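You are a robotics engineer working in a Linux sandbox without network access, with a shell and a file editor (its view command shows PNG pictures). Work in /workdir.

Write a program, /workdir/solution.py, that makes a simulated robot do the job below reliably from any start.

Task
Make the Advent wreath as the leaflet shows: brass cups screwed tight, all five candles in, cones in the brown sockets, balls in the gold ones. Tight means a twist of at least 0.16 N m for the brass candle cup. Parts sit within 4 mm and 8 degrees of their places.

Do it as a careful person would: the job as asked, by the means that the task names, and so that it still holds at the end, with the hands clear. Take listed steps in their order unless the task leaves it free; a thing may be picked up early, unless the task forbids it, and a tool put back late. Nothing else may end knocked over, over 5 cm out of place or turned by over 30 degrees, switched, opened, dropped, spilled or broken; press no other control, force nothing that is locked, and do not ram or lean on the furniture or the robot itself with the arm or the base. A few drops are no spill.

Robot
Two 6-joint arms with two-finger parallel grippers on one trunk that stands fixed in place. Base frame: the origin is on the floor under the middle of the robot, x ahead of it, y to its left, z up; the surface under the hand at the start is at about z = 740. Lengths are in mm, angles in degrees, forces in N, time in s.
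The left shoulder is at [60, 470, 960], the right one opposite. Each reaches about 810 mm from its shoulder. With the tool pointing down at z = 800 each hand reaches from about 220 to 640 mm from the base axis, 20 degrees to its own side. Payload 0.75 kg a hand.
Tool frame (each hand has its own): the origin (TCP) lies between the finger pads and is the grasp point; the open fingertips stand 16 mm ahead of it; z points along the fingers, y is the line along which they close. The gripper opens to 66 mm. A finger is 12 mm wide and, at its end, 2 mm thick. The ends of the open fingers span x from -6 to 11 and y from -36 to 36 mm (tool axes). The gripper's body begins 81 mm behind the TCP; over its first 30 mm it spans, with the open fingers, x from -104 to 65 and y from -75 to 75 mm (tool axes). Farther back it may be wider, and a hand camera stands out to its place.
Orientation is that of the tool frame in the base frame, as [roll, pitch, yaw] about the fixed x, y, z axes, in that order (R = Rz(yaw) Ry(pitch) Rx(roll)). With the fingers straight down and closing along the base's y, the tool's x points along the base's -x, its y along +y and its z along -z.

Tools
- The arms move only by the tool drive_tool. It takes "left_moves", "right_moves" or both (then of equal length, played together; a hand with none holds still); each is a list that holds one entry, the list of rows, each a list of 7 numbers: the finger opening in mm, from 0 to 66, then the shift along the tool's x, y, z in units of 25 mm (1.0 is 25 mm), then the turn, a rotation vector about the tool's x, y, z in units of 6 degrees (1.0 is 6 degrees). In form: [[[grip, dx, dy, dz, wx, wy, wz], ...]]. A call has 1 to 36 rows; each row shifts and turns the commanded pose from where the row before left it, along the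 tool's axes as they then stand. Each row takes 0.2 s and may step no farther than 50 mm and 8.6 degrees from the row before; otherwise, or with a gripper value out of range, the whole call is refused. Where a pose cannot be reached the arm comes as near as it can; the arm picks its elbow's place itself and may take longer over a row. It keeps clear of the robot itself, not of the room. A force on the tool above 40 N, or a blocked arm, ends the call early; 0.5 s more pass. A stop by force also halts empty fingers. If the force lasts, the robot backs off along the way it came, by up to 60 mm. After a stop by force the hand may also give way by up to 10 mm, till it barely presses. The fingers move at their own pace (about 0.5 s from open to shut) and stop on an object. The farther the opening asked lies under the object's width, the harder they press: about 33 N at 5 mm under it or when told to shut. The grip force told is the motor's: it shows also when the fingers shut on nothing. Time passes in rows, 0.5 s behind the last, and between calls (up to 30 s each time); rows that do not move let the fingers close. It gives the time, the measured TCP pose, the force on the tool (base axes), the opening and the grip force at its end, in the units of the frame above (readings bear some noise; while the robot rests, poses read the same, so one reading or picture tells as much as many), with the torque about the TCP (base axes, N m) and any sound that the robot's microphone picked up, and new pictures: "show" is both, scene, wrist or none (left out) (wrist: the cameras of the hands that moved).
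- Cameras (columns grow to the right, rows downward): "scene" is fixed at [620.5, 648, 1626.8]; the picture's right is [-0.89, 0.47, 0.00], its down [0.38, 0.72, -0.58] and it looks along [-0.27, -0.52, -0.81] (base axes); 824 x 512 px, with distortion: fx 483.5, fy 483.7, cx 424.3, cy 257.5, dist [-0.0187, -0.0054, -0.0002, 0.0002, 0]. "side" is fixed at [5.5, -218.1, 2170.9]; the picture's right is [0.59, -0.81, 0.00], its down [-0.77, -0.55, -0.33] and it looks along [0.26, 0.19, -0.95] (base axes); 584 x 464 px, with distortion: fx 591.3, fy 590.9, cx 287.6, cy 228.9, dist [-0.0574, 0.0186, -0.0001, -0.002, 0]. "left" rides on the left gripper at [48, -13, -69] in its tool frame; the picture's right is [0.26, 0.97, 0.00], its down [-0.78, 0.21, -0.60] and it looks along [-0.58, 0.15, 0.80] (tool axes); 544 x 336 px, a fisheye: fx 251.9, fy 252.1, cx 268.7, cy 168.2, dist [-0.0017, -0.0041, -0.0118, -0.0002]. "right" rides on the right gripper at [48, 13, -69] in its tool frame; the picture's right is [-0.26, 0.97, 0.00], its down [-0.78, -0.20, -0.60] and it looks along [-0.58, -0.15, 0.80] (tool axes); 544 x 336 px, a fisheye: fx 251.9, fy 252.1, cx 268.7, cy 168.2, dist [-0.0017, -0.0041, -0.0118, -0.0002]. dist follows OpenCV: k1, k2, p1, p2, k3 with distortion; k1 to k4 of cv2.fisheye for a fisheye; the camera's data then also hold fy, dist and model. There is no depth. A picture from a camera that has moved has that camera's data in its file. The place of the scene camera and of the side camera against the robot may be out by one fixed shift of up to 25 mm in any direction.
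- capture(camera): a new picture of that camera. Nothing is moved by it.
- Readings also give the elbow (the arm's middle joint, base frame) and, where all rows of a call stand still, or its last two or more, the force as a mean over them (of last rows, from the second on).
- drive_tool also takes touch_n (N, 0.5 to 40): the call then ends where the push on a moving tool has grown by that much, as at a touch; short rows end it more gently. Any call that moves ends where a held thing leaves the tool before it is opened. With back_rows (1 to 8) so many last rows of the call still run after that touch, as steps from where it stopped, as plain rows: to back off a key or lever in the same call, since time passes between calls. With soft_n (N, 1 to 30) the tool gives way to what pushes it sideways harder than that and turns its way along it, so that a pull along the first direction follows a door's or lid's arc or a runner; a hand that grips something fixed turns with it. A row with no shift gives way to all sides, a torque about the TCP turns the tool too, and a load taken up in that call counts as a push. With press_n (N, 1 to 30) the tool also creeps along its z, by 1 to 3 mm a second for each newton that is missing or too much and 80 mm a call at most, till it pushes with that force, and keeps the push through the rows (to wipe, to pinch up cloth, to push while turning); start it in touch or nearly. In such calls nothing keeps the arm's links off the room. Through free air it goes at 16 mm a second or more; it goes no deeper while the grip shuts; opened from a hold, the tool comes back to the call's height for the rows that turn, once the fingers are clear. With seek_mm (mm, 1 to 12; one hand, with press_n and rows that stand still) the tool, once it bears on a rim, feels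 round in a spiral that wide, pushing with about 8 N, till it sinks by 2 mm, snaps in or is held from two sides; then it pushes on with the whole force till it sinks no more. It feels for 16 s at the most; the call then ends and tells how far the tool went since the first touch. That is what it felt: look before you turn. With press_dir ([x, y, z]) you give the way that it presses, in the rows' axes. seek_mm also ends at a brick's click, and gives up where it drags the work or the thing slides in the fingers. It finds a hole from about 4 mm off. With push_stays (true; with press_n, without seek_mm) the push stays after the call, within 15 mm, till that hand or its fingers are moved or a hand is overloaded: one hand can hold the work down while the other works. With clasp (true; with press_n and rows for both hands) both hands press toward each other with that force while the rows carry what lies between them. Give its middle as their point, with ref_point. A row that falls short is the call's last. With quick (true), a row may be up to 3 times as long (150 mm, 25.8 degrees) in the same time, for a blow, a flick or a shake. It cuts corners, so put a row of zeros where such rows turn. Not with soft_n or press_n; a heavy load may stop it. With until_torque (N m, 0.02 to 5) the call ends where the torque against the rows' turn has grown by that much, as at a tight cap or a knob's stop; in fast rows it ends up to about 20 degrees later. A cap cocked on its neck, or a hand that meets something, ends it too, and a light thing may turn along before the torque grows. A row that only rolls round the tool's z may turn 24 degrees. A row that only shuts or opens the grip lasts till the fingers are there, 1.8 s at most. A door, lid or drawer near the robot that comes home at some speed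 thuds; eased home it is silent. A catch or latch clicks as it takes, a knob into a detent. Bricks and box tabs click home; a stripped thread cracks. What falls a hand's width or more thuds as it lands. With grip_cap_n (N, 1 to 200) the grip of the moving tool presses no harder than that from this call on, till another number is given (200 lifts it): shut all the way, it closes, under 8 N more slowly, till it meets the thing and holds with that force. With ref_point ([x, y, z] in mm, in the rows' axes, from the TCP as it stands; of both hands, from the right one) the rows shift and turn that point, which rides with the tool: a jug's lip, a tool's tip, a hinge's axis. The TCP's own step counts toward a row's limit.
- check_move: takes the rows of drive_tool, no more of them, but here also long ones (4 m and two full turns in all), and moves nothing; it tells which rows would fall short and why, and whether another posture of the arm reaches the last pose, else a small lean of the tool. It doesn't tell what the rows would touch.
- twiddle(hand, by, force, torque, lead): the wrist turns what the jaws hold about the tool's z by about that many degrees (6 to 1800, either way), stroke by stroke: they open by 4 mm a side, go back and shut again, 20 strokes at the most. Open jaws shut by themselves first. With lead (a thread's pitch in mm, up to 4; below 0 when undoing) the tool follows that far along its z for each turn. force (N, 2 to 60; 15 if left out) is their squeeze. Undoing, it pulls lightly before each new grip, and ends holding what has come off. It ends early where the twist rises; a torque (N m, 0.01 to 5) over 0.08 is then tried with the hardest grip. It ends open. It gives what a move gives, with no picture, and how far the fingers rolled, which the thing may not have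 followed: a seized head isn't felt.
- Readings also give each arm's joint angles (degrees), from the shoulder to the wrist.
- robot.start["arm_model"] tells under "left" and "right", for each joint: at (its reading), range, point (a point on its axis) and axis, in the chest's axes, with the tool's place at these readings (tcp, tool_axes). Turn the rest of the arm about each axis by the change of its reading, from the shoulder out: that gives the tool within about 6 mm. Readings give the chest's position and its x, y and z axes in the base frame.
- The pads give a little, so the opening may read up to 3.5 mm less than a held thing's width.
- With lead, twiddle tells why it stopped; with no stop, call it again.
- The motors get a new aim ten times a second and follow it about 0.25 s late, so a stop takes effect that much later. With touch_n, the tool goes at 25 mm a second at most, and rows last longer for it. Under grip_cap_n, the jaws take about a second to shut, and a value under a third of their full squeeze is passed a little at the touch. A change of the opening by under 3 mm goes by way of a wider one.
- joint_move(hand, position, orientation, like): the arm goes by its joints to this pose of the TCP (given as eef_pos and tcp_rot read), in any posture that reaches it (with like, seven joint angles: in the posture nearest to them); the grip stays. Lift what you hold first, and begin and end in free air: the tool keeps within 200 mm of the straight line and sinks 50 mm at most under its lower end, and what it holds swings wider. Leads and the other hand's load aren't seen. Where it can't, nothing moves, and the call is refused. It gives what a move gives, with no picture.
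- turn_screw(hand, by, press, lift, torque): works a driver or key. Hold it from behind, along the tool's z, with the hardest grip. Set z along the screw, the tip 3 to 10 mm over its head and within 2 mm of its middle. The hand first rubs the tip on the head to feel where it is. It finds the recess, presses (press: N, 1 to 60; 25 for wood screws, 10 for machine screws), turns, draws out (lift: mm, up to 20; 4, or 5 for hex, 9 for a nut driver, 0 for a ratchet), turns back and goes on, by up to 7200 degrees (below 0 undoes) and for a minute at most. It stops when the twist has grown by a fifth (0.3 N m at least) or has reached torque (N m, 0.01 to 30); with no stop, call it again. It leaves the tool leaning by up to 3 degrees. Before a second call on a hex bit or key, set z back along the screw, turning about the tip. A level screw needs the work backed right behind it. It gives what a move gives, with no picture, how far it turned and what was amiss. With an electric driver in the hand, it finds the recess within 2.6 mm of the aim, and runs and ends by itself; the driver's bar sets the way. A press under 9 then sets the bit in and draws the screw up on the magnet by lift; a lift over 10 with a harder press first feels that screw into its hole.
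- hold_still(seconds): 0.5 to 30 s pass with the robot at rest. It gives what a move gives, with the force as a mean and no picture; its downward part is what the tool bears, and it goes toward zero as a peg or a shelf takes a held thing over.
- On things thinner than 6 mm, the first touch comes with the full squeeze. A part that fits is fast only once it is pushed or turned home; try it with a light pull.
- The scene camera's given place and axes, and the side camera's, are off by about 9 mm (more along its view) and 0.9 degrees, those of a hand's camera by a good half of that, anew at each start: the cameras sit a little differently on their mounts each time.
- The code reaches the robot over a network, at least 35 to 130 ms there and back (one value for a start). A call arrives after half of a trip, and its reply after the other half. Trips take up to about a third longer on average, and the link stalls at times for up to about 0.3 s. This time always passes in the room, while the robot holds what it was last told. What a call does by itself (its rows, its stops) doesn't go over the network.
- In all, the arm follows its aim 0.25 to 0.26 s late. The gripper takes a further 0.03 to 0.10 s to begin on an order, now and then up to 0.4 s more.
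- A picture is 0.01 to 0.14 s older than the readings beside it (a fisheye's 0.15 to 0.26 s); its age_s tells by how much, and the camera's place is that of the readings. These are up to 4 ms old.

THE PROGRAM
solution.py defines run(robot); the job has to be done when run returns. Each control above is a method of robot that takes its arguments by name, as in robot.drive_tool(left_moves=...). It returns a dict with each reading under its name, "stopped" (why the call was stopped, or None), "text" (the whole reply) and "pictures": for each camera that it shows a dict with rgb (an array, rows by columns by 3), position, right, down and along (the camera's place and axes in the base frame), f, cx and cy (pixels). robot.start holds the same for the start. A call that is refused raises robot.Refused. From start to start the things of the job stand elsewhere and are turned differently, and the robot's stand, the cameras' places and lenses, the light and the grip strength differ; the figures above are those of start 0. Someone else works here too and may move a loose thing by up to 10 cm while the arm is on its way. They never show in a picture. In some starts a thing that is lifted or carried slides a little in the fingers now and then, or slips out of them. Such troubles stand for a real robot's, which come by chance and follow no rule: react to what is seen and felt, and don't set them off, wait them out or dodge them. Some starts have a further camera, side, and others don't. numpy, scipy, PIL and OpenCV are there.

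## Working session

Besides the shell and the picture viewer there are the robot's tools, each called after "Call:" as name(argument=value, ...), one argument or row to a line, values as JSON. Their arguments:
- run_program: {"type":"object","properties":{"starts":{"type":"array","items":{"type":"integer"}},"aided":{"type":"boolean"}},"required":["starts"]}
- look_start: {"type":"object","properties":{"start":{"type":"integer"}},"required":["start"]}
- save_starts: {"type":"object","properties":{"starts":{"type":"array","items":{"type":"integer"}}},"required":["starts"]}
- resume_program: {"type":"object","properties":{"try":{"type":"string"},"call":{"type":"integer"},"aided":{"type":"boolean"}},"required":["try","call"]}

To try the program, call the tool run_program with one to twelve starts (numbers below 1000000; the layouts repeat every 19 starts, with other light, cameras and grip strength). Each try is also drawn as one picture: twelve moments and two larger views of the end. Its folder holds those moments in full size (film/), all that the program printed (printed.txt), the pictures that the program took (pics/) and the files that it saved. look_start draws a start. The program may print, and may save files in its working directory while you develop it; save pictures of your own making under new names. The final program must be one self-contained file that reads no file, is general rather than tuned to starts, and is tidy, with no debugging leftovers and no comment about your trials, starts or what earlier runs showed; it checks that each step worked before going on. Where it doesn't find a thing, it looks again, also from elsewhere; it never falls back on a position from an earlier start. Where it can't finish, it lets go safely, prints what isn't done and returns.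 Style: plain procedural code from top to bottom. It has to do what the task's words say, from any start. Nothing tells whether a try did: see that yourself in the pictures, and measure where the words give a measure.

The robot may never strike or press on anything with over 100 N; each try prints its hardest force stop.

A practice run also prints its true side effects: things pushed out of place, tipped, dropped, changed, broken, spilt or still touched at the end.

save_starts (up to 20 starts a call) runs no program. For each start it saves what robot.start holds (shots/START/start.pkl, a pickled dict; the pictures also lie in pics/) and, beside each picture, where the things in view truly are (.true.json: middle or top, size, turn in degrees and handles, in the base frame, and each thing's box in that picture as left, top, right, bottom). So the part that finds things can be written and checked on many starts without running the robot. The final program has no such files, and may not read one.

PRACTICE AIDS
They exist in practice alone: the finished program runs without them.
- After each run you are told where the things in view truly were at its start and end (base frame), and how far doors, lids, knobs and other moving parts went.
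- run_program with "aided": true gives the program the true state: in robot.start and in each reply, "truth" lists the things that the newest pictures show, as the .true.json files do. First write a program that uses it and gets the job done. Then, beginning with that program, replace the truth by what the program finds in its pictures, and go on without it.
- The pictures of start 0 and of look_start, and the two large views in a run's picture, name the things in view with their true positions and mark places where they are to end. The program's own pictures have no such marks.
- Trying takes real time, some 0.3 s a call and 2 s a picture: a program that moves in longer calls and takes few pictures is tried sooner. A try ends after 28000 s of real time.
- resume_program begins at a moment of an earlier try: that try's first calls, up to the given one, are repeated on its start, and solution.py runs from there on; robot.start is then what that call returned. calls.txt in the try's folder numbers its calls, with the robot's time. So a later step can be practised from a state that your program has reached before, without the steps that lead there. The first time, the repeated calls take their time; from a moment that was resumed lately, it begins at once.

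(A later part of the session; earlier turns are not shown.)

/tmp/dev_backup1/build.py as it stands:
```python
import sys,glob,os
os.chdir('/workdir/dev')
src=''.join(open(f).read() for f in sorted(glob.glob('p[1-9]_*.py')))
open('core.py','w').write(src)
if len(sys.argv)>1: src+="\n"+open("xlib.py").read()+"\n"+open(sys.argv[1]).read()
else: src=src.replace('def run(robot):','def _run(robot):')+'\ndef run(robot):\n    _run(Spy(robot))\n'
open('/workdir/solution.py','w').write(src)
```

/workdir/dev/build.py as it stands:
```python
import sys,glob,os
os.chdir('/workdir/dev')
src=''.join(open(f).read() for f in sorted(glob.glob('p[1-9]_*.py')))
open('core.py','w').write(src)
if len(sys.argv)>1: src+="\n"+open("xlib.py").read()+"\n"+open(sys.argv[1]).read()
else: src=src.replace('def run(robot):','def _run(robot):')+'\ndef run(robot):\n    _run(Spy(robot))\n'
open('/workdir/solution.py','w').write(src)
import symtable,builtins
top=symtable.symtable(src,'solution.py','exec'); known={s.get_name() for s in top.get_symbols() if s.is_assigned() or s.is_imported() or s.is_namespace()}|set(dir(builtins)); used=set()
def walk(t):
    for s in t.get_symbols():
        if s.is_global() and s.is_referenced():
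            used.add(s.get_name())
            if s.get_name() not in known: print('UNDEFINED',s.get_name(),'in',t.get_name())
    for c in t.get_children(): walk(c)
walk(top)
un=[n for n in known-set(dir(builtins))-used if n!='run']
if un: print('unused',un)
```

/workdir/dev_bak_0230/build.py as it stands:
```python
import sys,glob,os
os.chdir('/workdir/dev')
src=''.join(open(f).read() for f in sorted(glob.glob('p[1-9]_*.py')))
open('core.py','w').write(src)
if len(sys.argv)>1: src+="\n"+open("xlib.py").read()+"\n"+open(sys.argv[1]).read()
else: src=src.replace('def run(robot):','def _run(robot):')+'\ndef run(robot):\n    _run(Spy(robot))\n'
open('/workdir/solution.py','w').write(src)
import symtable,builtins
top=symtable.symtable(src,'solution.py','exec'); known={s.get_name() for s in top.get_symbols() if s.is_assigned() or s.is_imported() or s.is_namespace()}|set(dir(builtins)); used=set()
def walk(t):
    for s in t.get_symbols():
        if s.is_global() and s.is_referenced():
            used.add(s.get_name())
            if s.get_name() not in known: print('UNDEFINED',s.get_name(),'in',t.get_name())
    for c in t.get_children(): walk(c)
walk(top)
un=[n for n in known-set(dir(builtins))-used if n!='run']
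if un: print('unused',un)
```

```bash
cd /workdir/dev && cat lg2; cat dv.py; grep -n -E ' pick | place |TROUBLE|placed|set down' ../runs/025_start161/debug.txt | grep -i -E 'candle|TROUBLE' | cut -c1-200 | head -70
```

```text
#!/bin/bash
# lg2 RUN from to pattern width
f=/workdir/runs/$1/debug.txt
awk -F'[c ]' -v a=$2 -v b=$3 '$2>=a && $2<=b' $f | grep -E "${4:-TOPP|PREP|TRUE| pick |locate|set down|TROUB|placed|try |gripped|held}" | sed -E "s/np.float64//g; s/ +/ /g; s/\[ /[/g; s/ sp\[[^]]*\]//; s/\('fir wr[^)]*\),? ?//; s/'size.*'yaw'/yaw/; s/'foot_top_z.*//; s/^(c[0-9]+) t[0-9]+/\1/" | cut -c1-${5:-190}
import sys,pickle,cv2,numpy as np,glob
import core; from core import *
from mont import mont
def rundir(r): return sorted(glob.glob(f'/workdir/runs/{r}*'))[0]
def getview(run,i,state=True):
    v=pickle.load(open(f'{rundir(run)}/dbg/{i:03d}.pkl','rb'))
    rgb=cv2.imdecode(v['png'],1)
    if state: ARM.update(v["ARM"]); WORLD.update(dict({"band":36.0},**v["WORLD"]))
    v['image']=rgb.astype(np.float32); v['maps']=colour_maps(rgb,v['ARM'][v['hand']]['wood'])
    return place_camera(v) if state else v
def overlay(v,fits=(),s=2,mask=False,pts=None):
    im=cv2.resize(v['image'].astype(np.uint8)[:,:,::-1],None,fx=s,fy=s,interpolation=cv2.INTER_CUBIC)
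    im=np.ascontiguousarray((255*(im/255.)**.7).astype(np.uint8))
    if mask:
        cs,_=cv2.findContours(cv2.resize(v['free'],None,fx=s,fy=s,interpolation=cv2.INTER_NEAREST),cv2.RETR_LIST,cv2.CHAIN_APPROX_NONE); cv2.drawContours(im,cs,-1,(255,0,255),1)
    for F in fits:
        for p,g in zip(F['uv'],F['good']): cv2.circle(im,tuple(int(x) for x in np.round((p+.5)*s-.5)),1,(255,255,0) if g else (0,0,255),-1)
    if pts is not None:
        for p in project(v,pts): cv2.circle(im,tuple(int(x) for x in np.round((p+.5)*s-.5)),1,(0,255,0),-1)
    return im
if __name__=='__main__':
    run,cols,s=sys.argv[1],int(sys.argv[2]),float(sys.argv[3]); ims=[];lab=[]
    for a in sys.argv[4:]:
        v=getview(run,int(a.rstrip('mr'))); ims.append(overlay(v,() if a.endswith('r') else v['fits'],s,a.endswith('m'))); lab.append(a+' '+v['text'][:30])
    mont(ims,'/workdir/v/m1.png',cols,1,lab)
403:c407 t488  TROUBLE the cup did not go into its place
1136:c1176 t1535  pick right candle [ 450.01 -405.14  745.85] [0. 0. 1.] None 10
1147:c1187 t1548  place right candle 8
1169:c1209 t1570 #229 placed candle [n128 s0.91 p[320.4 -83.2 776.5] sp[0.8 0.8 1.3]] [-0.98 -0.2   1.49] 0.66 [('fir wr', [409.0, -5.0, 759.0], -95.0, 0, [740.0, 778.0]), ('red ca', [316.0, -84.0, 85
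1171:c1210 t1578  pick left candle [321.74 -82.02 775.  ] [0. 0. 1.] 8 10
1182:c1220 t1592  place left candle 2
1207:c1244 t1615 #234 placed candle [n88 s0.59 p[338.2  91.5 774.9] sp[1.3 1.6 1.6]] [ 0.94  0.21 -0.08] 1.20 [('fir wr', [409.0, -5.0, 759.0], -95.0, 0, [740.0, 778.0]), ('red ca', [330.0, 88.0, 850.
1208:c1244 t1615  pick left candle [335.69  90.18 775.  ] [0. 0. 1.] 5 10
1217:c1253 t1630  place left candle 2
1243:c1278 t1652 #239 placed candle [n47 s0.32 p[333.3  85.4 774.4] sp[1.6 1.2 1.8]] [ 0.16 -2.2  -0.64] 1.99 [('fir wr', [409.0, -5.0, 759.0], -95.0, 0, [740.0, 778.0]), ('red ca', [330.0, 88.0, 850.
1244:c1278 t1652  TROUBLE the candle does not sit right
1301:c1326 t1714  pick left candle [335.68  90.03 775.  ] [0. 0. 1.] 5 10
1311:c1336 t1737  place left candle 5
1333:c1357 t1756 #258 placed candle [n56 s0.39 p[335.4  90.1 774.8] sp[1.1 1.  1.7]] [ 0.34 -0.03 -0.15] 0.38 [('fir wr', [409.0, -5.0, 759.0], -95.0, 0, [740.0, 778.0]), ('red ca', [330.0, 88.0, 850.
1334:c1357 t1756  TROUBLE the candle does not sit right
1391:c1405 t1817  pick left candle [335.57  89.85 775.  ] [0. 0. 1.] 5 10
1401:c1415 t1838  place left candle 5
1420:c1433 t1854 #277 placed candle [n113 s0.78 p[342.3  90.5 773.6] sp[1.2 0.2 1.5]] [ 4.28  0.56 -1.45] 1.28 [('fir wr', [409.0, -5.0, 759.0], -95.0, 0, [740.0, 778.0]), ('red ca', [330.0, 88.0, 850
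1421:c1433 t1854  pick left candle [336.06  89.75 775.  ] [0. 0. 1.] 5 10
1432:c1443 t1869  place left candle 2
1454:c1464 t1887 #282 placed candle [n130 s0.90 p[344.1  89.3 772.7] sp[1.  0.1 1.5]] [ 3.83 -0.67 -2.39] 2.51 [('fir wr', [409.0, -5.0, 759.0], -95.0, 0, [740.0, 778.0]), ('red ca', [330.0, 87.0, 850
1455:c1464 t1887  pick left candle [336.35  90.25 775.  ] [0. 0. 1.] 5 10
1465:c1474 t1903  place left candle 2
1488:c1496 t1922 #287 placed candle [n72 s0.49 p[338.4  90.3 774.6] sp[1.9 0.2 1.7]] [ 0.96  0.26 -0.39] 0.88 [('fir wr', [409.0, -5.0, 759.0], -95.0, 0, [740.0, 778.0]), ('red ca', [330.0, 88.0, 850.
1489:c1496 t1922  pick left candle [336.1   90.17 775.  ] [0. 0. 1.] 5 10
1499:c1506 t1938  place left candle 2
1522:c1529 t1959 #292 placed candle [n57 s0.40 p[336.3  90.3 775. ] sp[2.2 0.1 1.9]] [-0.3  -1.8  -0.07] 1.30 [('fir wr', [409.0, -5.0, 759.0], -95.0, 0, [740.0, 778.0]), ('red ca', [336.0, 85.0, 851.
1523:c1529 t1959  TROUBLE the candle does not sit right
1580:c1577 t2025  pick left candle [335.78  89.76 775.  ] [0. 0. 1.] 5 10
1593:c1589 t2050  place left candle 5
1614:c1610 t2068 #311 placed candle [n138 s0.97 p[346.2  88.6 772.9] sp[1.1 0.1 1.5]] [ 4.81 -0.58 -2.27] 3.40 [('fir wr', [409.0, -5.0, 759.0], -95.0, 0, [740.0, 778.0]), ('red ca', [330.0, 88.0, 850
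1615:c1610 t2068  pick left candle [336.14  90.01 775.  ] [0. 0. 1.] 5 10
1627:c1622 t2087  place left candle 2
1648:c1642 t2105 #316 placed candle [n71 s0.49 p[337.1  89.9 774.9] sp[1.8 0.2 1.8]] [-0.   -0.05 -0.06] 0.54 [('fir wr', [409.0, -5.0, 759.0], -95.0, 0, [740.0, 778.0]), ('red ca', [330.0, 88.0, 850.
1649:c1642 t2105  pick left candle [336.24  90.07 775.  ] [0. 0. 1.] 5 10
1660:c1653 t2122  place left candle 2
1681:c1673 t2139 #321 placed candle [n117 s0.81 p[339.8  90.  773.7] sp[1.4 0.2 1.5]] [ 2.36 -0.19 -1.27] 0.85 [('fir wr', [409.0, -5.0, 759.0], -95.0, 0, [740.0, 778.0]), ('red ca', [330.0, 88.0, 850
1682:c1673 t2139  pick left candle [336.1   90.18 775.  ] [0. 0. 1.] 5 10
1692:c1683 t2155  place left candle 2
1715:c1705 t2175 #326 placed candle [n91 s0.63 p[340.6  90.3 773.6] sp[1.7 0.2 1.6]] [ 2.29 -0.01 -1.41] 1.47 [('fir wr', [409.0, -5.0, 759.0], -95.0, 0, [740.0, 778.0]), ('red ca', [330.0, 88.0, 850.
1716:c1705 t2175  pick left candle [335.99  90.27 775.  ] [0. 0. 1.] 5 10
1726:c1715 t2191  place left candle 2
1748:c1736 t2210 #331 placed candle [n71 s0.48 p[339.6  89.7 774.6] sp[1.4 0.1 1.8]] [ 1.77 -1.69 -0.44] 1.46 [('fir wr', [409.0, -5.0, 759.0], -95.0, 0, [740.0, 778.0]), ('red ca', [336.0, 86.0, 851.
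1749:c1736 t2210  pick left candle [336.07  89.91 775.  ] [0. 0. 1.] 5 10
1759:c1746 t2226  place left candle 2
1786:c1773 t2251 #336 placed candle [n118 s0.83 p[509.2  71.4 774.9] sp[1.4 0.9 1.3]] [ 0.9  -1.95 -0.14] 1.47 [('fir wr', [409.0, -5.0, 759.0], -95.0, 0, [740.0, 778.0]), ('red ca', [502.0, 74.0, 850
1788:c1774 t2257  pick right candle [ 454.76 -349.28  745.68] [0. 0. 1.] None 20
1797:c1783 t2268  place right candle 5
1822:c1808 t2294 #341 placed candle [n131 s0.93 p[337.1  93.2 776.4] sp[0.7 1.1 1.2]] [-1.08  0.18  1.41] 1.28 [('fir wr', [409.0, -5.0, 759.0], -95.0, 0, [740.0, 778.0]), ('red ca', [330.0, 88.0, 850
1823:c1808 t2294  pick right candle [ 456.72 -294.77  746.17] [0. 0. 1.] None 10
1832:c1817 t2307  place right candle 11
1856:c1840 t2330 #346 placed candle [n121 s0.86 p[491.5 -96.1 777.8] sp[1.2 0.7 1.5]] [-2.69 -1.16  2.8 ] 1.09 [('fir wr', [409.0, -5.0, 759.0], -95.0, 0, [740.0, 778.0]), ('red ca', [488.0, -98.0, 85
1857:c1840 t2330  pick right candle [ 461.81 -238.    745.96] [0. 0. 1.] None 10
1866:c1849 t2342  place right candle 8
1887:c1869 t2361 #351 placed candle [n128 s0.88 p[320.1 -84.1 776.5] sp[0.7 0.9 1.3]] [-1.13 -0.63  1.5 ] 0.87 [('fir wr', [409.0, -5.0, 759.0], -95.0, 0, [740.0, 778.0]), ('red ca', [316.0, -85.0, 85
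```

```bash
cd /workdir/dev && python3 build.py; ./lg2 025_start161 1244 1278 '.' 200; ./lg2 025_start161 1736 1773 '.' 200
```

```text
unused ['SOUNDS', 'slices', '_time']
c1244 #234 left ring [n146 s0.86 p[414.7 -2.8 739.7]] [-0.01 0.03 -4.66]
c1244 #234 placed candle [n88 s0.59 p[338.2 91.5 774.9]] [0.94 0.21 -0.08] 1.20 [('red ca', [330.0, 88.0, 850.0], -68.0, 0, [775.0, 925.0]), ('brass ', [330.0, 88.0, 780.0], -105.0, 0, [762.0, 798.0])
c1244 pick left candle [335.69 90.18 775. ] [0. 0. 1.] 5 10
c1245 follow left [-0.01 -0.2 0.09 0.31 0.02 -0.15] [0. 0. 1. -1. -1. 0.] [-0.12 0.38 -0.95 -0.22 0.76 0.19]
c1247 #235 left locate candle [n105 s0.76 p[339.6 86.3 774.1]] [335.69 90.18 775. ] [-0.03 0.02 1. ]
c1248 follow left [0. -0.28 0.21 0.21 0.12 -0.2 ] [0. 1. 1. -0. -1. 0.] [-0.12 0.38 -0.93 -0.16 0.76 0.19]
c1250 #236 left locate candle [n231 s0.87 p[341. 84.1 773.5]] [339.6 86.31 774.07] [-0.05 0.06 1. ]
c1250 miss [-0.08 -1.08 -4.51]
c1251 miss [-0.43 0.61 -1.45]
c1252 gripped 16.20 20.60
c1253 follow left [-0.01 0.19 0.05 0.03 -0.09 -0.02] [0. -1. -1. 0. 1. 0.] [-0.12 0.32 -0.89 -0.16 0.78 0.19]
c1253 place left candle 2
c1253 landmarks 3.57 3.13
c1254 follow left [0.02 -0.27 0.45 0.17 -0.66 -0.1 ] [0. 1. -1. -0. 1. 0.] [-0.12 0.36 -0.88 -0.16 0.76 0.19]
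c1256 #237 left held candle [n209 s0.96 p[333.8 94.7 826.3]] [106, 209] SLID [9.82 0. 99.87] [14.99 -0.13 96.98] [-0.08 -0. -1. ] 16.10
c1256 #237 left ring [n82 s0.83 p[414.8 -2.7 739.7]] [0.01 -0. -4.59]
c1257 follow left [0.12 -0.19 -0.01 0.05 0.04 -0.18] [0. 1. -1. -0. 0. 0.] [-0.12 0.31 -0.79 -0.16 0.65 0.19]
c1258 follow left [0.15 -0.31 0.21 0.14 -0.15 -0.13] [-0. 0. 0. 0. -1. 0.] [-0.12 0.27 -0.79 -0.16 0.65 0.19]
c1260 #238 left held candle [n190 s0.87 p[338. 91.1 805.7]] [190, 193] [14.99 -0.13 96.98] [14.87 -0.13 96.95] [-0.07 -0.01 -1. ] 16.10
c1260 #238 left ring [n86 s0.86 p[414.7 -3. 739.9]] [0.03 0. -4.6 ]
c1260 miss [-2.59 -0.87 -5.78]
c1261 miss [-1.39 -0.18 -1.15]
c1262 miss [0.54 -0.08 -1.21]
c1263 lower [0.6 -0.94 0.11] [-0.1 0.2 0.5]
c1264 lower [0.25 -0.34 -2.58] [0. -0.3 1.9]
c1265 lower [0.77 -1.36 -5.17] [-0.2 -1.2 1.4]
c1266 lower [0.41 -0.45 -8.04] [-0.1 -0.4 0.8]
c1267 lower [0.46 -1. -10.72] [-0.8 -0.2 1.4]
c1268 lower [0.98 -1.07 -13.32] [0.1 0.4 2.1]
c1269 lower [0.48 -0.67 -16.37] [0.1 -0.6 1.4]
c1270 lower [0.81 -0.91 -19.15] [-0.8 -0.3 2.5]
c1271 lower [0.74 -0.67 -21.34] [0.6 0.2 2.1]
c1272 lower [0.45 -0.65 -21.84] [-1.9 2. 4.1]
c1273 lower [1.48 -1.33 -22.16] [-0.5 3.1 9.1]
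c1273 try candle [1.25 -1.01 -22.16]
c1276 follow left [0. -0.15 0.42 0.15 -0.41 -0.01] [0. -1. -1. 0. 1. 0.] [-0.12 0.27 -0.79 -0.16 0.62 0.19]
c1278 #239 left ring [n148 s0.91 p[414.6 -3.3 739.9]] [0.01 -0. -4.62]
c1278 #239 placed candle [n47 s0.32 p[333.3 85.4 774.4]] [0.16 -2.2 -0.64] 1.99 [('red ca', [330.0, 88.0, 850.0], -68.0, 0, [775.0, 925.0]), ('brass ', [330.0, 88.0, 780.0], -105.0, 0, [762.0, 798.0])
c1278 TROUBLE the candle does not sit right
c1736 #331 left ring [n174 s0.87 p[414.9 -3.2 740. ]] [0. 0.02 -4.74]
c1736 #331 placed candle [n71 s0.48 p[339.6 89.7 774.6]] [1.77 -1.69 -0.44] 1.46 [('red ca', [336.0, 86.0, 851.0], -74.0, 5, [775.0, 927.0]), ('brass ', [330.0, 88.0, 780.0], -105.0, 0, [762.0, 798.0]
c1736 pick left candle [336.07 89.91 775. ] [0. 0. 1.] 5 10
c1737 follow left [0.05 -0.04 0.12 -0.17 -0.1 0.11] [-1. 0. 1. 1. -1. -1.] [0.09 -0.07 -0.04 -0.1 0.03 0.15]
c1739 #332 left locate candle [n128 s0.94 p[354.2 87.7 773.6]] [336.07 89.91 775. ] [-0.04 -0.01 1. ]
c1740 follow left [0.03 0.02 -0.14 0.12 0.34 0.14] [0. 1. -1. -0. 0. 0.] [0.09 -0.07 -0.02 -0.14 0.01 0.17]
c1741 follow left [-0.09 -0.15 0.17 0.34 0.09 -0.43] [0. 1. 1. 0. -1. -0.] [0.09 -0.07 -0.05 -0.14 0.01 0.17]
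c1743 #333 left locate candle [n234 s0.84 p[350.2 89. 774.2]] [354.16 87.67 773.58] [-0.04 -0.01 1. ]
c1743 miss [-3.32 -0.64 -2.02]
c1744 miss [-0.56 0.54 -1.4 ]
c1745 gripped 16.60 20.70
c1746 follow left [-0.01 0.27 -0.26 -0.3 0.18 0.22] [0. -1. -1. -0. 1. 0.] [0.09 -0.1 -0.01 -0.14 0.03 0.17]
c1746 place left candle 2
c1746 landmarks 2.17 2.93
c1747 follow left [0.16 -0.12 0.09 0.23 -0.06 0.06] [1. 1. -1. -1. 1. 1.] [0.09 -0.05 -0.06 -0.14 0.06 0.17]
c1749 #334 left held candle [n170 s0.80 p[500.6 86.9 827.3]] [170, 199] [12.08 0. 99.56] [24.9 0.8 96.11] [-0.23 -0.01 -0.97] 16.60
c1749 #334 left ring [n130 s0.86 p[415.9 -3.9 739.9]] [0.04 -0.01 -4.69]
c1750 follow left [-0.05 0.34 -0.05 0.16 0. 0.05] [0. -1. 1. -0. -1. 0.] [0.13 -0.07 -0.05 -0.09 0.05 0.18]
c1751 follow left [-0.03 -0.16 -0.11 -0.07 0.07 0.06] [0. 0. 1. -0. -1. 0.] [0.13 -0. -0.06 -0.09 0.05 0.18]
c1753 #335 left held candle [n200 s0.91 p[509. 75.8 807.2]] [200, 206] [24.9 0.8 96.11] [25.38 1.02 95.82] [-0.22 -0.01 -0.98] 16.60
c1753 #335 left ring [n145 s0.87 p[415.8 -3.6 740. ]] [0.02 -0.03 -4.68]
c1753 miss [-0.61 -0.18 -7.14]
c1754 miss [-0.79 0.62 -3.06]
c1755 miss [-0.51 0.33 -2.04]
c1756 miss [-0.39 0.32 -1.75]
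c1758 lower [1.18 -0.94 1.35] [0.7 -0.8 2.1]
c1759 lower [-1.02 0.71 -3.43] [-3.6 3.3 -0.2]
c1760 lower [-0.38 0.54 -7.84] [-5.5 5. 0.8]
c1761 lower [0.71 -0.18 -9.04] [0.3 0.5 2.8]
c1762 lower [0.61 -0.17 -10.33] [0.2 -0.8 0.6]
c1763 lower [0.63 -0.18 -10.74] [0.4 0.1 1.8]
c1764 lower [-1.23 1.45 -18.21] [-6.1 5.5 -0.6]
c1765 lower [-0.6 0.44 -20.79] [-1.9 2.1 0.9]
c1766 lower [0.04 0.33 -22.2 ] [-3.8 2.7 3.9]
c1767 lower [0.88 -0.11 -22.1 ] [-4.2 4.9 4. ]
c1768 lower [2.04 -1.24 -22.1 ] [-4.9 4.4 6. ]
c1768 try candle [1.74 -0.97 -22.1 ]
c1771 follow left [-0.08 0.44 -0.5 -0.02 0.15 0.05] [0. -1. -1. 0. 1. 0.] [0.13 -0. -0.08 -0.09 0.06 0.18]
c1773 #336 left ring [n120 s0.84 p[415.6 -3.5 740.1]] [0. -0.03 -4.6 ]
c1773 #336 placed candle [n118 s0.83 p[509.2 71.4 774.9]] [0.9 -1.95 -0.14] 1.47 [('red ca', [502.0, 74.0, 850.0], -106.0, 0, [775.0, 925.0]), ('brass ', [502.0, 74.0, 780.0], -134.0, 0, [762.0, 798.0
```

```bash
cd /workdir/dev && python3 dv.py 025_start161 2 1.5 239 258 292 311 && grep -n -A32 'def fit_seated' p5_things.py && grep -n -A28 'def fit_resting' p5_things.py
```

```text
168:def fit_seated(views, thing):
169-    """Fit a part at its place; the result also tells whether it stands upright and at its full depth there."""
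170-    kind = thing["kind"]
171-    seat = spot(thing["place"], SEAT[kind] + THREAD * (kind == "cup" and not thing["home"]))
172-    found = fit_resting(views, dict(thing, p=seat), 3)
173-    if kind in ("pillar", *PICKS):
174-        again = fit_part(views, dict(thing, p=found["p"] + 3 * UP), doubt([2, 2, 8], 3), 4, MOUTH[kind] - SEAT[kind])
175-        found = again if again["count"] > 1.06 * found["count"] + 3 else found
176-    off = found["off"] = found["p"] + MIDDLE[kind] * (found["axis"] - UP) - seat
177-    found["sits"] = np.hypot(off[0], off[1]) < 7 and off[2] < 4 and tilt_of(found) < 7
178-    return found
179-
180-
181-def fit_leaning(views, thing, outline):
182-    """A clearly better fit than this outline, for a part that leans on something; else None."""
183-    kind, middle, axes = thing["kind"], middle_of(thing), axes_along(thing["axis"])
184-    leans = [thing["axis"]] + [axes @ tilted(heading, 22) for heading in range(0, 360, 60)]
185-    best = max((fit_part(views, new_part(kind, middle - MIDDLE[kind] * axis, axis), doubt(8, 15), 9) for axis in leans),
186-               key=lambda f: f["share"])
187-    return best if best["share"] > max(0.6, outline["share"] + 0.2) else None
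188-
189-
190-# ---------------------------------------------------------------- surveying the table
191-
192-def colour_at(views, material, groups):
193-    """A material's mean strength at each group of points; a picture counts where it shows all of them."""
194-    total, weight = 0.0, 0.15
195-    for view in views:
196-        uv = project(view, groups)
197-        seen = sample(view["free"], uv).min(1) * (300 / np.linalg.norm(groups[:, 0] - view["c"], axis=1)) ** 2
198-        total, weight = total + seen * sample(view["maps"][material], uv).mean(1), weight + seen
199-    return total / weight
200-
155:def fit_resting(views, thing, off_by, close=False):
156-    """Fit a part that rests about where it is thought to be; close to it, the arm's error in height shows."""
157-    kind, above = thing["kind"], -1.0
158-    if thing["place"] is not None:
159-        prior, above = doubt([off_by, off_by, 2.0], 3.0), MOUTH[kind] - SEAT[kind] - 10 * (kind == "cup")
160-    elif not standing(thing):
161-        prior = doubt([off_by, off_by, 3.0], [3.0, 3.0, 10.0])
162-    else:
163-        prior = doubt([off_by, off_by, 3.0 if close else 1.0], 0.7)
164-        above = 30.0 if kind == "candle" else 24.0 if in_block(thing) else -1.0
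165-    return fit_part(views, thing, prior, off_by, above, "any" if close and kind == "pillar" else None)
166-
167-
168-def fit_seated(views, thing):
169-    """Fit a part at its place; the result also tells whether it stands upright and at its full depth there."""
170-    kind = thing["kind"]
171-    seat = spot(thing["place"], SEAT[kind] + THREAD * (kind == "cup" and not thing["home"]))
172-    found = fit_resting(views, dict(thing, p=seat), 3)
173-    if kind in ("pillar", *PICKS):
174-        again = fit_part(views, dict(thing, p=found["p"] + 3 * UP), doubt([2, 2, 8], 3), 4, MOUTH[kind] - SEAT[kind])
175-        found = again if again["count"] > 1.06 * found["count"] + 3 else found
176-    off = found["off"] = found["p"] + MIDDLE[kind] * (found["axis"] - UP) - seat
177-    found["sits"] = np.hypot(off[0], off[1]) < 7 and off[2] < 4 and tilt_of(found) < 7
178-    return found
179-
180-
181-def fit_leaning(views, thing, outline):
182-    """A clearly better fit than this outline, for a part that leans on something; else None."""
183-    kind, middle, axes = thing["kind"], middle_of(thing), axes_along(thing["axis"])
```

View /workdir/v/m1.png

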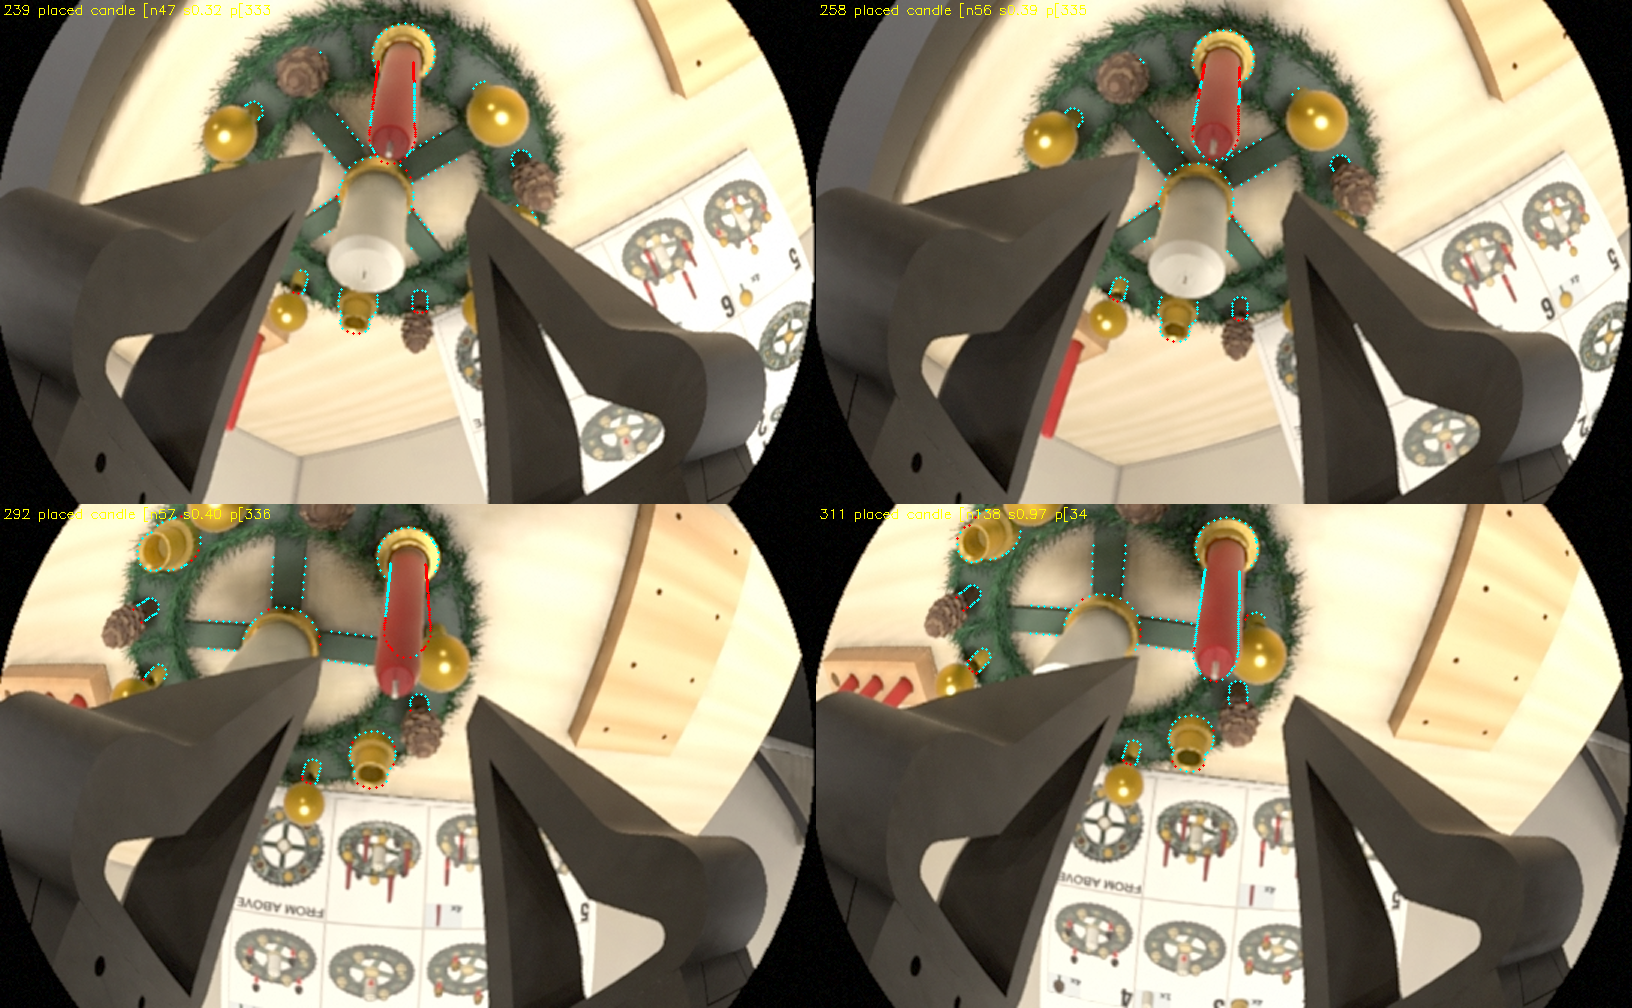

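```bash
cd /workdir/dev && ls ../runs/025_start161 ; cat > cs.py <<'E'
import re,glob,sys
import numpy as np
n=0
for f in sorted(glob.glob('../runs/0*_start*/debug.txt')):
    for l in open(f):
        m=re.search(r'placed (candle|pillar|cone|ball) ',l)
        if not m: continue
        l=l.replace('np.float64','')
        key={'candle':'red ca','pillar':'white ','cone':'pine c','ball':'gold b'}[m.group(1)]
        items=re.findall(r"\('([^']*)', \[([^\]]*)\], ([-\d.]+), ([-\d.]+), \[([^\]]*)\]",l)
        for it in items:
            if it[0].startswith('fir') or it[0].startswith('brass'): continue
            n+=1
            if 2<float(it[3])<15: print(f.split('/')[2],l[:62],it[0],it[1],'tilt',it[3])
print(n)
E
python3 cs.py | tail -60; sed -n 1,103p p9_debug.py | grep -n -A14 'def TRUTH'
```

```text
calls.txt
dbg
debug.txt
film
film.png
pics
printed.txt
raw.pkl
replies.txt
solution.py
024_start148 c276 t419 #67 placed cone [n65 s0.71 p[ 333.6 -166.9  761.6] s pine c 336.0, -163.0, 795.0 tilt 5
024_start148 c388 t622 #89 placed cone [n81 s0.86 p[412.1  65.7 758.9] sp[0 pine c 413.0, 72.0, 795.0 tilt 4
024_start148 c779 t1276 #200 placed ball [n89 s0.84 p[ 399.9 -167.7  759.9] gold b 402.0, -165.0, 793.0 tilt 5
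024_start148 c829 t1333 #208 placed ball [n85 s0.88 p[493.6 -23.6 759. ] sp gold b 494.0, -19.0, 794.0 tilt 3
024_start148 c870 t1375 #214 placed ball [n80 s0.80 p[253.7 -76.4 760.5] sp gold b 256.0, -74.0, 793.0 tilt 5
024_start148 c907 t1410 #220 placed ball [n84 s0.86 p[343.3  72.5 759.5] sp gold b 345.0, 75.0, 794.0 tilt 3
025_start149 c180 t237 #47 placed cone [n75 s0.75 p[546.  -97.5 760.2] sp[0 pine c 542.0, -99.0, 795.0 tilt 5
025_start149 c215 t284 #54 placed cone [n90 s0.82 p[465.2  54.5 760.8] sp[0 pine c 461.0, 55.0, 795.0 tilt 4
025_start149 c250 t327 #61 placed cone [n84 s0.88 p[ 393.9 -178.4  760.3] s pine c 391.0, -180.0, 795.0 tilt 3
025_start149 c350 t446 #80 placed cone [n85 s0.80 p[465.3  53.4 760.5] sp[1 pine c 461.0, 53.0, 795.0 tilt 4
025_start149 c629 t852 #136 placed cone [n84 s0.83 p[314.  -28.2 760. ] sp[ pine c 309.0, -27.0, 795.0 tilt 4
025_start149 c686 t933 #148 placed ball [n99 s0.80 p[ 457.1 -179.2  759. ]  gold b 453.0, -179.0, 794.0 tilt 5
025_start149 c785 t1056 #167 placed ball [n53 s0.46 p[403.4  60.6 754.2] sp gold b 397.0, 65.0, 794.0 tilt 3
025_start149 c841 t1126 #177 placed ball [n97 s0.88 p[550.9 -33.1 758.7] sp gold b 546.0, -35.0, 794.0 tilt 3
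025_start149 c1205 t1677 #259 placed ball [n83 s0.73 p[309.4 -91.8 758.8] s gold b 305.0, -91.0, 793.0 tilt 5
025_start150 c289 t392 #74 placed cone [n80 s0.85 p[480.2  63.9 759.1] sp[1 pine c 465.0, 70.0, 795.0 tilt 5
025_start150 c990 t1369 #224 placed cone [n88 s0.85 p[483.1  64.  760.5] sp pine c 472.0, 70.0, 795.0 tilt 5
025_start150 c1259 t1812 #292 placed ball [n97 s0.85 p[326.7 -82.5 760.6] s gold b 317.0, -79.0, 794.0 tilt 4
025_start150 c1465 t2105 #339 placed ball [n93 s0.83 p[568.5 -24.3 758.3] s gold b 556.0, -20.0, 793.0 tilt 5
025_start151 c140 t185 #39 placed cone [n79 s0.79 p[531.1 -99.  760.9] sp[0 pine c 536.0, -100.0, 795.0 tilt 6
025_start151 c311 t388 #70 placed cone [n73 s0.81 p[ 379.6 -183.9  761.1] s pine c 383.0, -185.0, 795.0 tilt 5
025_start151 c392 t472 #84 placed cone [n87 s0.91 p[296.4 -30.  759.2] sp[0 pine c 299.0, -29.0, 795.0 tilt 4
025_start151 c450 t543 #95 placed ball [n77 s0.81 p[296.6 -95.3 759.2] sp[0 gold b 300.0, -95.0, 794.0 tilt 5
025_start151 c491 t596 #103 placed ball [n79 s0.81 p[ 444.2 -183.4  759.1]  gold b 447.0, -185.0, 793.0 tilt 5
025_start151 c851 t1097 #187 placed ball [n79 s0.85 p[531.3 -39.9 757.8] sp gold b 536.0, -40.0, 794.0 tilt 3
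025_start152 c224 t315 #57 placed cone [n78 s0.87 p[512.1 -17.2 761. ] sp[1 pine c 512.0, -16.0, 795.0 tilt 5
025_start152 c301 t397 #71 placed cone [n71 s0.79 p[421.4 127.1 760.6] sp[0 pine c 423.0, 129.0, 795.0 tilt 3
025_start152 c336 t430 #78 placed cone [n69 s0.72 p[273.1  38.1 760.1] sp[0 pine c 277.0, 40.0, 795.0 tilt 4
025_start160 c553 t767 #101 placed cone [n92 s0.88 p[406.3  57.4 760. ] sp[ pine c 397.0, 59.0, 795.0 tilt 5
025_start160 c664 t898 #123 placed cone [n97 s0.90 p[406.9  54.5 761.3] sp[ pine c 399.0, 55.0, 795.0 tilt 4
025_start160 c828 t1072 #151 placed ball [n86 s0.69 p[ 286.9 -113.7  759.6] gold b 277.0, -114.0, 794.0 tilt 4
025_start160 c863 t1105 #158 placed ball [n95 s0.80 p[345.1  44.4 759.3] sp gold b 336.0, 45.0, 794.0 tilt 3
025_start161 c887 t1176 #167 placed cone [n67 s0.73 p[530.5 -42.  760.4] sp pine c 524.0, -49.0, 795.0 tilt 5
025_start161 c928 t1226 #174 placed cone [n74 s0.80 p[ 375.8 -119.3  760. ] pine c 368.0, -119.0, 795.0 tilt 3
025_start161 c994 t1302 #188 placed cone [n85 s0.86 p[301.2  38.3 759.4] sp pine c 295.0, 38.0, 795.0 tilt 5
025_start161 c1028 t1346 #195 placed ball [n77 s0.78 p[298.2 -24.4 759.7] s gold b 291.0, -27.0, 794.0 tilt 3
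025_start161 c1068 t1404 #203 placed ball [n65 s0.68 p[ 437.7 -125.7  760.  gold b 432.0, -127.0, 794.0 tilt 4
025_start161 c1106 t1451 #210 placed ball [n89 s0.80 p[538.2  19.6 760.9] s gold b 531.0, 17.0, 794.0 tilt 4
025_start161 c1175 t1525 #224 placed ball [n93 s0.90 p[394.2 117.6 760.3] s gold b 389.0, 114.0, 794.0 tilt 4
025_start161 c1529 t1959 #292 placed candle [n57 s0.40 p[336.3  90.3 775. ] red ca 336.0, 85.0, 851.0 tilt 6
025_start161 c1736 t2210 #331 placed candle [n71 s0.48 p[339.6  89.7 774.6] red ca 336.0, 86.0, 851.0 tilt 5
025_start162 c603 t873 #115 placed cone [n74 s0.78 p[483.3 -44.7 759.9] sp[ pine c 475.0, -40.0, 795.0 tilt 5
025_start162 c645 t917 #122 placed cone [n71 s0.77 p[ 328.9 -123.4  759.2]  pine c 323.0, -118.0, 795.0 tilt 4
025_start162 c681 t959 #129 placed cone [n81 s0.86 p[406.  107.5 761.8] sp[ pine c 400.0, 111.0, 795.0 tilt 5
025_start162 c848 t1158 #162 placed ball [n74 s0.72 p[246.2 -33.6 759.4] sp gold b 241.0, -31.0, 794.0 tilt 4
025_start162 c882 t1197 #169 placed ball [n87 s0.89 p[343.1 114.3 760.5] sp gold b 337.0, 116.0, 794.0 tilt 5
025_start163 c439 t662 #85 placed cone [n79 s0.88 p[ 335.5 -229.3  760.8] s pine c 337.0, -231.0, 795.0 tilt 4
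025_start163 c507 t746 #99 placed cone [n88 s0.94 p[ 484.6 -141.7  761.3] s pine c 484.0, -142.0, 795.0 tilt 3
025_start164 c892 t1292 #211 placed cone [n78 s0.89 p[565.4 -56.5 761.1] sp pine c 561.0, -54.0, 795.0 tilt 5
025_start164 c998 t1410 #232 placed ball [n67 s0.69 p[ 507.2 -163.9  760.2] gold b 506.0, -162.0, 794.0 tilt 4
025_start164 c1037 t1450 #239 placed ball [n105 s0.88 p[538.7   2.2 758.1]  gold b 537.0, 7.0, 794.0 tilt 3
025_start164 c1070 t1486 #246 placed ball [n89 s0.75 p[ 342.1 -134.3  759.7 gold b 339.0, -132.0, 794.0 tilt 4
025_start164 c1111 t1533 #255 placed ball [n100 s0.84 p[374.8  34.6 759.3]  gold b 371.0, 38.0, 793.0 tilt 5
025_start165 c555 t826 #110 placed cone [n71 s0.79 p[ 387.4 -182.   760. ]  pine c 382.0, -181.0, 795.0 tilt 3
025_start165 c636 t928 #125 placed cone [n93 s0.92 p[520.2 -75.1 759.2] sp[ pine c 516.0, -77.0, 795.0 tilt 5
025_start165 c706 t1007 #139 placed cone [n85 s0.86 p[414.1  57.6 760.3] sp pine c 410.0, 59.0, 795.0 tilt 3
025_start165 c782 t1096 #153 placed ball [n93 s0.86 p[511.4 -10.5 759.4] sp gold b 508.0, -12.0, 794.0 tilt 5
025_start165 c818 t1135 #160 placed ball [n72 s0.71 p[ 288.2 -113.1  759.5] gold b 285.0, -112.0, 794.0 tilt 5
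025_start165 c853 t1174 #167 placed ball [n85 s0.87 p[354.9  48.6 759.6] sp gold b 351.0, 50.0, 793.0 tilt 5
1006
64:def TRUTH(p, r=25):
65-    return [(t['name'][:6], t['centre'], t['yaw'], t['tilt'], t['foot_top_z']) for t in WORLD['robot'].truth or [] if np.linalg.norm((np.array(t['centre']) - p)[:2]) < r or 'ring' in t['name']]
66-
67-def DEBUG_STEPS():
68-    try: return eval(open('/workdir/dev/steps.txt').read()).get(int(_os.getcwd().split('start')[-1]), STEPS)
69-    except Exception: return STEPS
70-def DEBUG_SKIP():
71-    return [k for k in STEPS if k not in DEBUG_STEPS()]
72-
73-def DEBUG_PREPARE():
74-    rb = WORLD['robot']
75-    try: kinds = eval(open('/workdir/dev/topple.txt').read()).get(rb.no, ())
76-    except Exception: kinds = ()
77-    for kind in kinds:
78-        try:
```

```bash
cd /workdir/dev && python3 cs.py | grep -E 'candle|pillar'; grep -h 'placed candle' ../runs/0*_start*/debug.txt | wc -l; sed -n 1,153p p5_things.py
```

```text
018_start13 c1089 t1446 #213 placed candle [n116 s0.80 p[ 484.4 -147.1  77 red ca 486.0, -142.0, 851.0 tilt 5
019_start7 c1078 t1372 #179 placed candle [n122 s0.88 p[347.2 -76.4 774.8 red ca 341.0, -76.0, 851.0 tilt 4
019_start9 c1759 t2550 #394 placed candle [n121 s0.87 p[314.6 -83.9 775.1 red ca 313.0, -82.0, 851.0 tilt 4
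025_start161 c1529 t1959 #292 placed candle [n57 s0.40 p[336.3  90.3 775. ] red ca 336.0, 85.0, 851.0 tilt 6
025_start161 c1736 t2210 #331 placed candle [n71 s0.48 p[339.6  89.7 774.6] red ca 336.0, 86.0, 851.0 tilt 5
321


# ---------------------------------------------------------------- the parts

# A part is a dict: kind, p (the middle of its foot), axis (foot to top), place (on the ring, or None), home.
PICKS = ("cone", "ball")
BELONGS = {"cup": (2, 5, 8, 11), "pillar": (CENTRE,), "cone": (0, 3, 6, 9), "ball": (1, 4, 7, 10),
           "candle": (2, 5, 8, 11)}
COLOUR = {"cup": "gold", "pillar": "wax", "cone": "cone", "ball": "gold", "candle": "red"}
SHAPE = {"cup": [(0, 0), (20, 0), (20, 12), (14, 12), (14, 36), (0, 36)],
         "pillar": [(0, 0), (25, 0), (25, 95), (19.5, 100), (0, 100)],
         "cone": [(0, 24), (9, 25), (14.5, 31), (16, 39), (14.5, 49), (11, 57), (6.5, 64), (3, 69), (0, 69)],
         "ball": [(19 * np.sin(a), 48 - 19 * np.cos(a)) for a in np.radians(np.arange(0, 181, 15))],
         "candle": [(0, 0), (10.5, 0), (10.5, 20), (7.2, 142), (5, 150), (0, 150)]}
STEM = tube(2.75, 0, 26)
# Each part as a few balls along its axis: height and radius.
BLOBS = {"cup": [(8, 18), (26, 14)], "pillar": [(25, 24), (60, 24), (94, 20)], "cone": [(38, 15), (55, 11)],
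         "ball": [(48, 19)], "candle": [(50, 9), (80, 8), (110, 8), (140, 7)]}
MIDDLE = {"cup": 20.0, "pillar": 75.0, "cone": 42.0, "ball": 48.0, "candle": 90.0}
# The angles from upright at which a part can rest.
TILTS = {"cup": (0, 104, 180), "pillar": (0, 90), "cone": (0, 86, 111), "ball": (0, 70, 97), "candle": (0, 91)}
# Heights above the table of a part's foot: where it meets its place, and where it ends.
MOUTH = {"cup": 30.5, "pillar": 22.4, "cone": 38.0, "ball": 38.0, "candle": 58.0}
SEAT = {"cup": 22.0, "pillar": 10.0, "cone": 20.0, "ball": 20.0, "candle": 35.0}
THREAD = 3.0
# The wooden holders: length, width and height.
BOXES = {"rack": (224.0, 62.0, 32.0), "block": (256.0, 130.0, 25.0)}
HOLE_FLOOR = 5.5
LEAFLET_WIDTH, LEAFLET_LEAN, LEAFLET_HEIGHT = 424.0, np.radians(18), 285.0


def new_part(kind, p, axis=UP, place=None):
    return {"kind": kind, "p": p, "axis": axis, "place": place, "home": False}


def forget(thing):
    WORLD["things"] = [t for t in WORLD["things"] if t is not thing]


def loose(kind):
    return [t for t in WORLD["things"] if t["kind"] == kind and t["place"] is None]


def usable(kind):
    """The places that can take a part of this kind."""
    return [k for k in BELONGS[kind] if kind != "candle" or k not in unfinished("cup")]


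def unfinished(kind):
    parts = mounted(kind)
    return [k for k in BELONGS[kind] if k not in parts or not parts[k]["home"]]


def standing(thing):
    return thing["axis"][2] > 0.95


def middle_of(thing):
    return thing["p"] + MIDDLE[thing["kind"]] * thing["axis"]


def tilt_of(thing):
    return np.degrees(np.arccos(np.clip(thing["axis"][2], -1, 1)))


def tilted(heading, tilt):
    return rot_z(np.radians(heading)) @ rot_y(np.radians(tilt)) @ UP


def resting(kind, point, heading, tilt):
    """A part that rests on level ground with its middle over this point."""
    axis = tilted(heading, tilt)
    lift = (SLICES[kind] @ [np.hypot(*axis[:2]), -axis[2]]).max()
    return new_part(kind, point + lift * UP - MIDDLE[kind] * axis * [1, 1, 0], axis)


def axes_along(axis):
    side = unit(np.cross(UP, axis) + [0, 1e-6, 0])
    return np.array([np.cross(side, axis), side, axis]).T


def slices(kind):
    """A part's radius and height at close steps, with its stem or wick."""
    profile = np.array(SHAPE[kind][1:-1][::3 if kind == "ball" else 1], float)
    if kind in PICKS:
        profile = np.vstack([STEM[1], (STEM[1][0], 23), profile, (4, SHAPE[kind][-1][1])])
    elif kind != "cup":
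        profile = np.vstack([profile, (2, profile[-1, 1] + 8)])
    steps = [np.linspace(a, b, int((b[1] - a[1]) / 20) + 1, endpoint=False) for a, b in zip(profile, profile[1:])]
    return np.vstack(steps + [profile[-1]])


SLICES = {kind: slices(kind) for kind in SHAPE}


def held_part(hand, tool=None):
    """What the hand holds, as a part in the base frame."""
    held, (p, R) = ARM[hand]["held"], tool or here(hand)
    return new_part(held["kind"], p + R @ held["p"], R @ held["axis"])


def pieces(thing):
    """A part as convex pieces, each a set of points."""
    rim = radial(np.arange(10) * np.pi / 5)
    hoops = [thing["p"] + (r * rim + z * UP) @ axes_along(thing["axis"]).T for r, z in SLICES[thing["kind"]]]
    return [np.vstack(pair) for pair in zip(hoops, hoops[1:])]


def with_depth(view, ignore=None, hold=True):
    """The picture together with a map of how far one sees before some known part is in the way."""
    things = [t for t in WORLD["things"] if t is not ignore]
    if hold and ARM[view["hand"]]["held"]:
        things.append(held_part(view["hand"], view["tool"]))
    depth = np.full(view["free"].shape, 1e4, np.float32)
    blocks = [(np.linalg.norm(points - view["c"], axis=1).max() + 8, points) for t in things for points in pieces(t)
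              if ((points - view["c"]) @ view["R"][:, 2]).min() > 0]
    for distance, points in sorted(blocks, key=lambda block: -block[0]):
        paint(view, depth, points, distance, grow=2)
    return dict(view, depth=depth)


def part_edges(kind, above, material):
    """The edges of a part from some height up, in a frame that lies at its middle."""
    def edges(eye):
        step = np.linalg.norm(eye) / 90
        eye = eye + MIDDLE[kind] * UP
        P, M = silhouette(SHAPE[kind], eye, step)
        found = [(P, M, material, 0)]
        if kind == "pillar":
            top = P[:, 2] > 94
            rim, outward = circle(*SHAPE[kind][2], eye, step)
            near = ((eye - rim) * rim)[:, :2].sum(1) > 0
            found = [(P[top], M[top], material, 0), (P[~top], M[~top], "any", 0), (rim[near], outward[near], "any", 0)]
        if kind in PICKS:
            P, M = silhouette(STEM, eye, step / 2)
            keep = (P[:, 2] < 21) & ~pierces(SHAPE[kind], eye, P + 3 * UP)
            end = P[:, 2] < 0.1
            found += [(P[keep & ~end], M[keep & ~end], "stem", 1), (P[keep & end], M[keep & end], "stem", 2)]
        return [(P[P[:, 2] > above] - MIDDLE[kind] * UP, M[P[:, 2] > above], *rest) for P, M, *rest in found]
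    return edges


def fit_part(views, thing, prior, off_by, above=-1.0, material=None):
    """Fit a part's outline; the result's p and axis are those of a part."""
    kind, middle = thing["kind"], middle_of(thing)
    scale = max(v["f"] / np.linalg.norm(v["c"] - middle) for v in views)
    spans = np.clip(np.round(off_by * scale * np.array([1.3, 0.8, 0.45, 0.25, 0.15])), 3, 40)
    found = fit(views, part_edges(kind, above, material or COLOUR[kind]), middle, axes_along(thing["axis"]), prior, spans,
                slack=max(1.0, scale * (1.2 if kind == "cone" else 0.35)))
    found["axis"] = found["R"][:, 2]
    found["p"] = found["p"] - MIDDLE[kind] * found["axis"]
    return found
```

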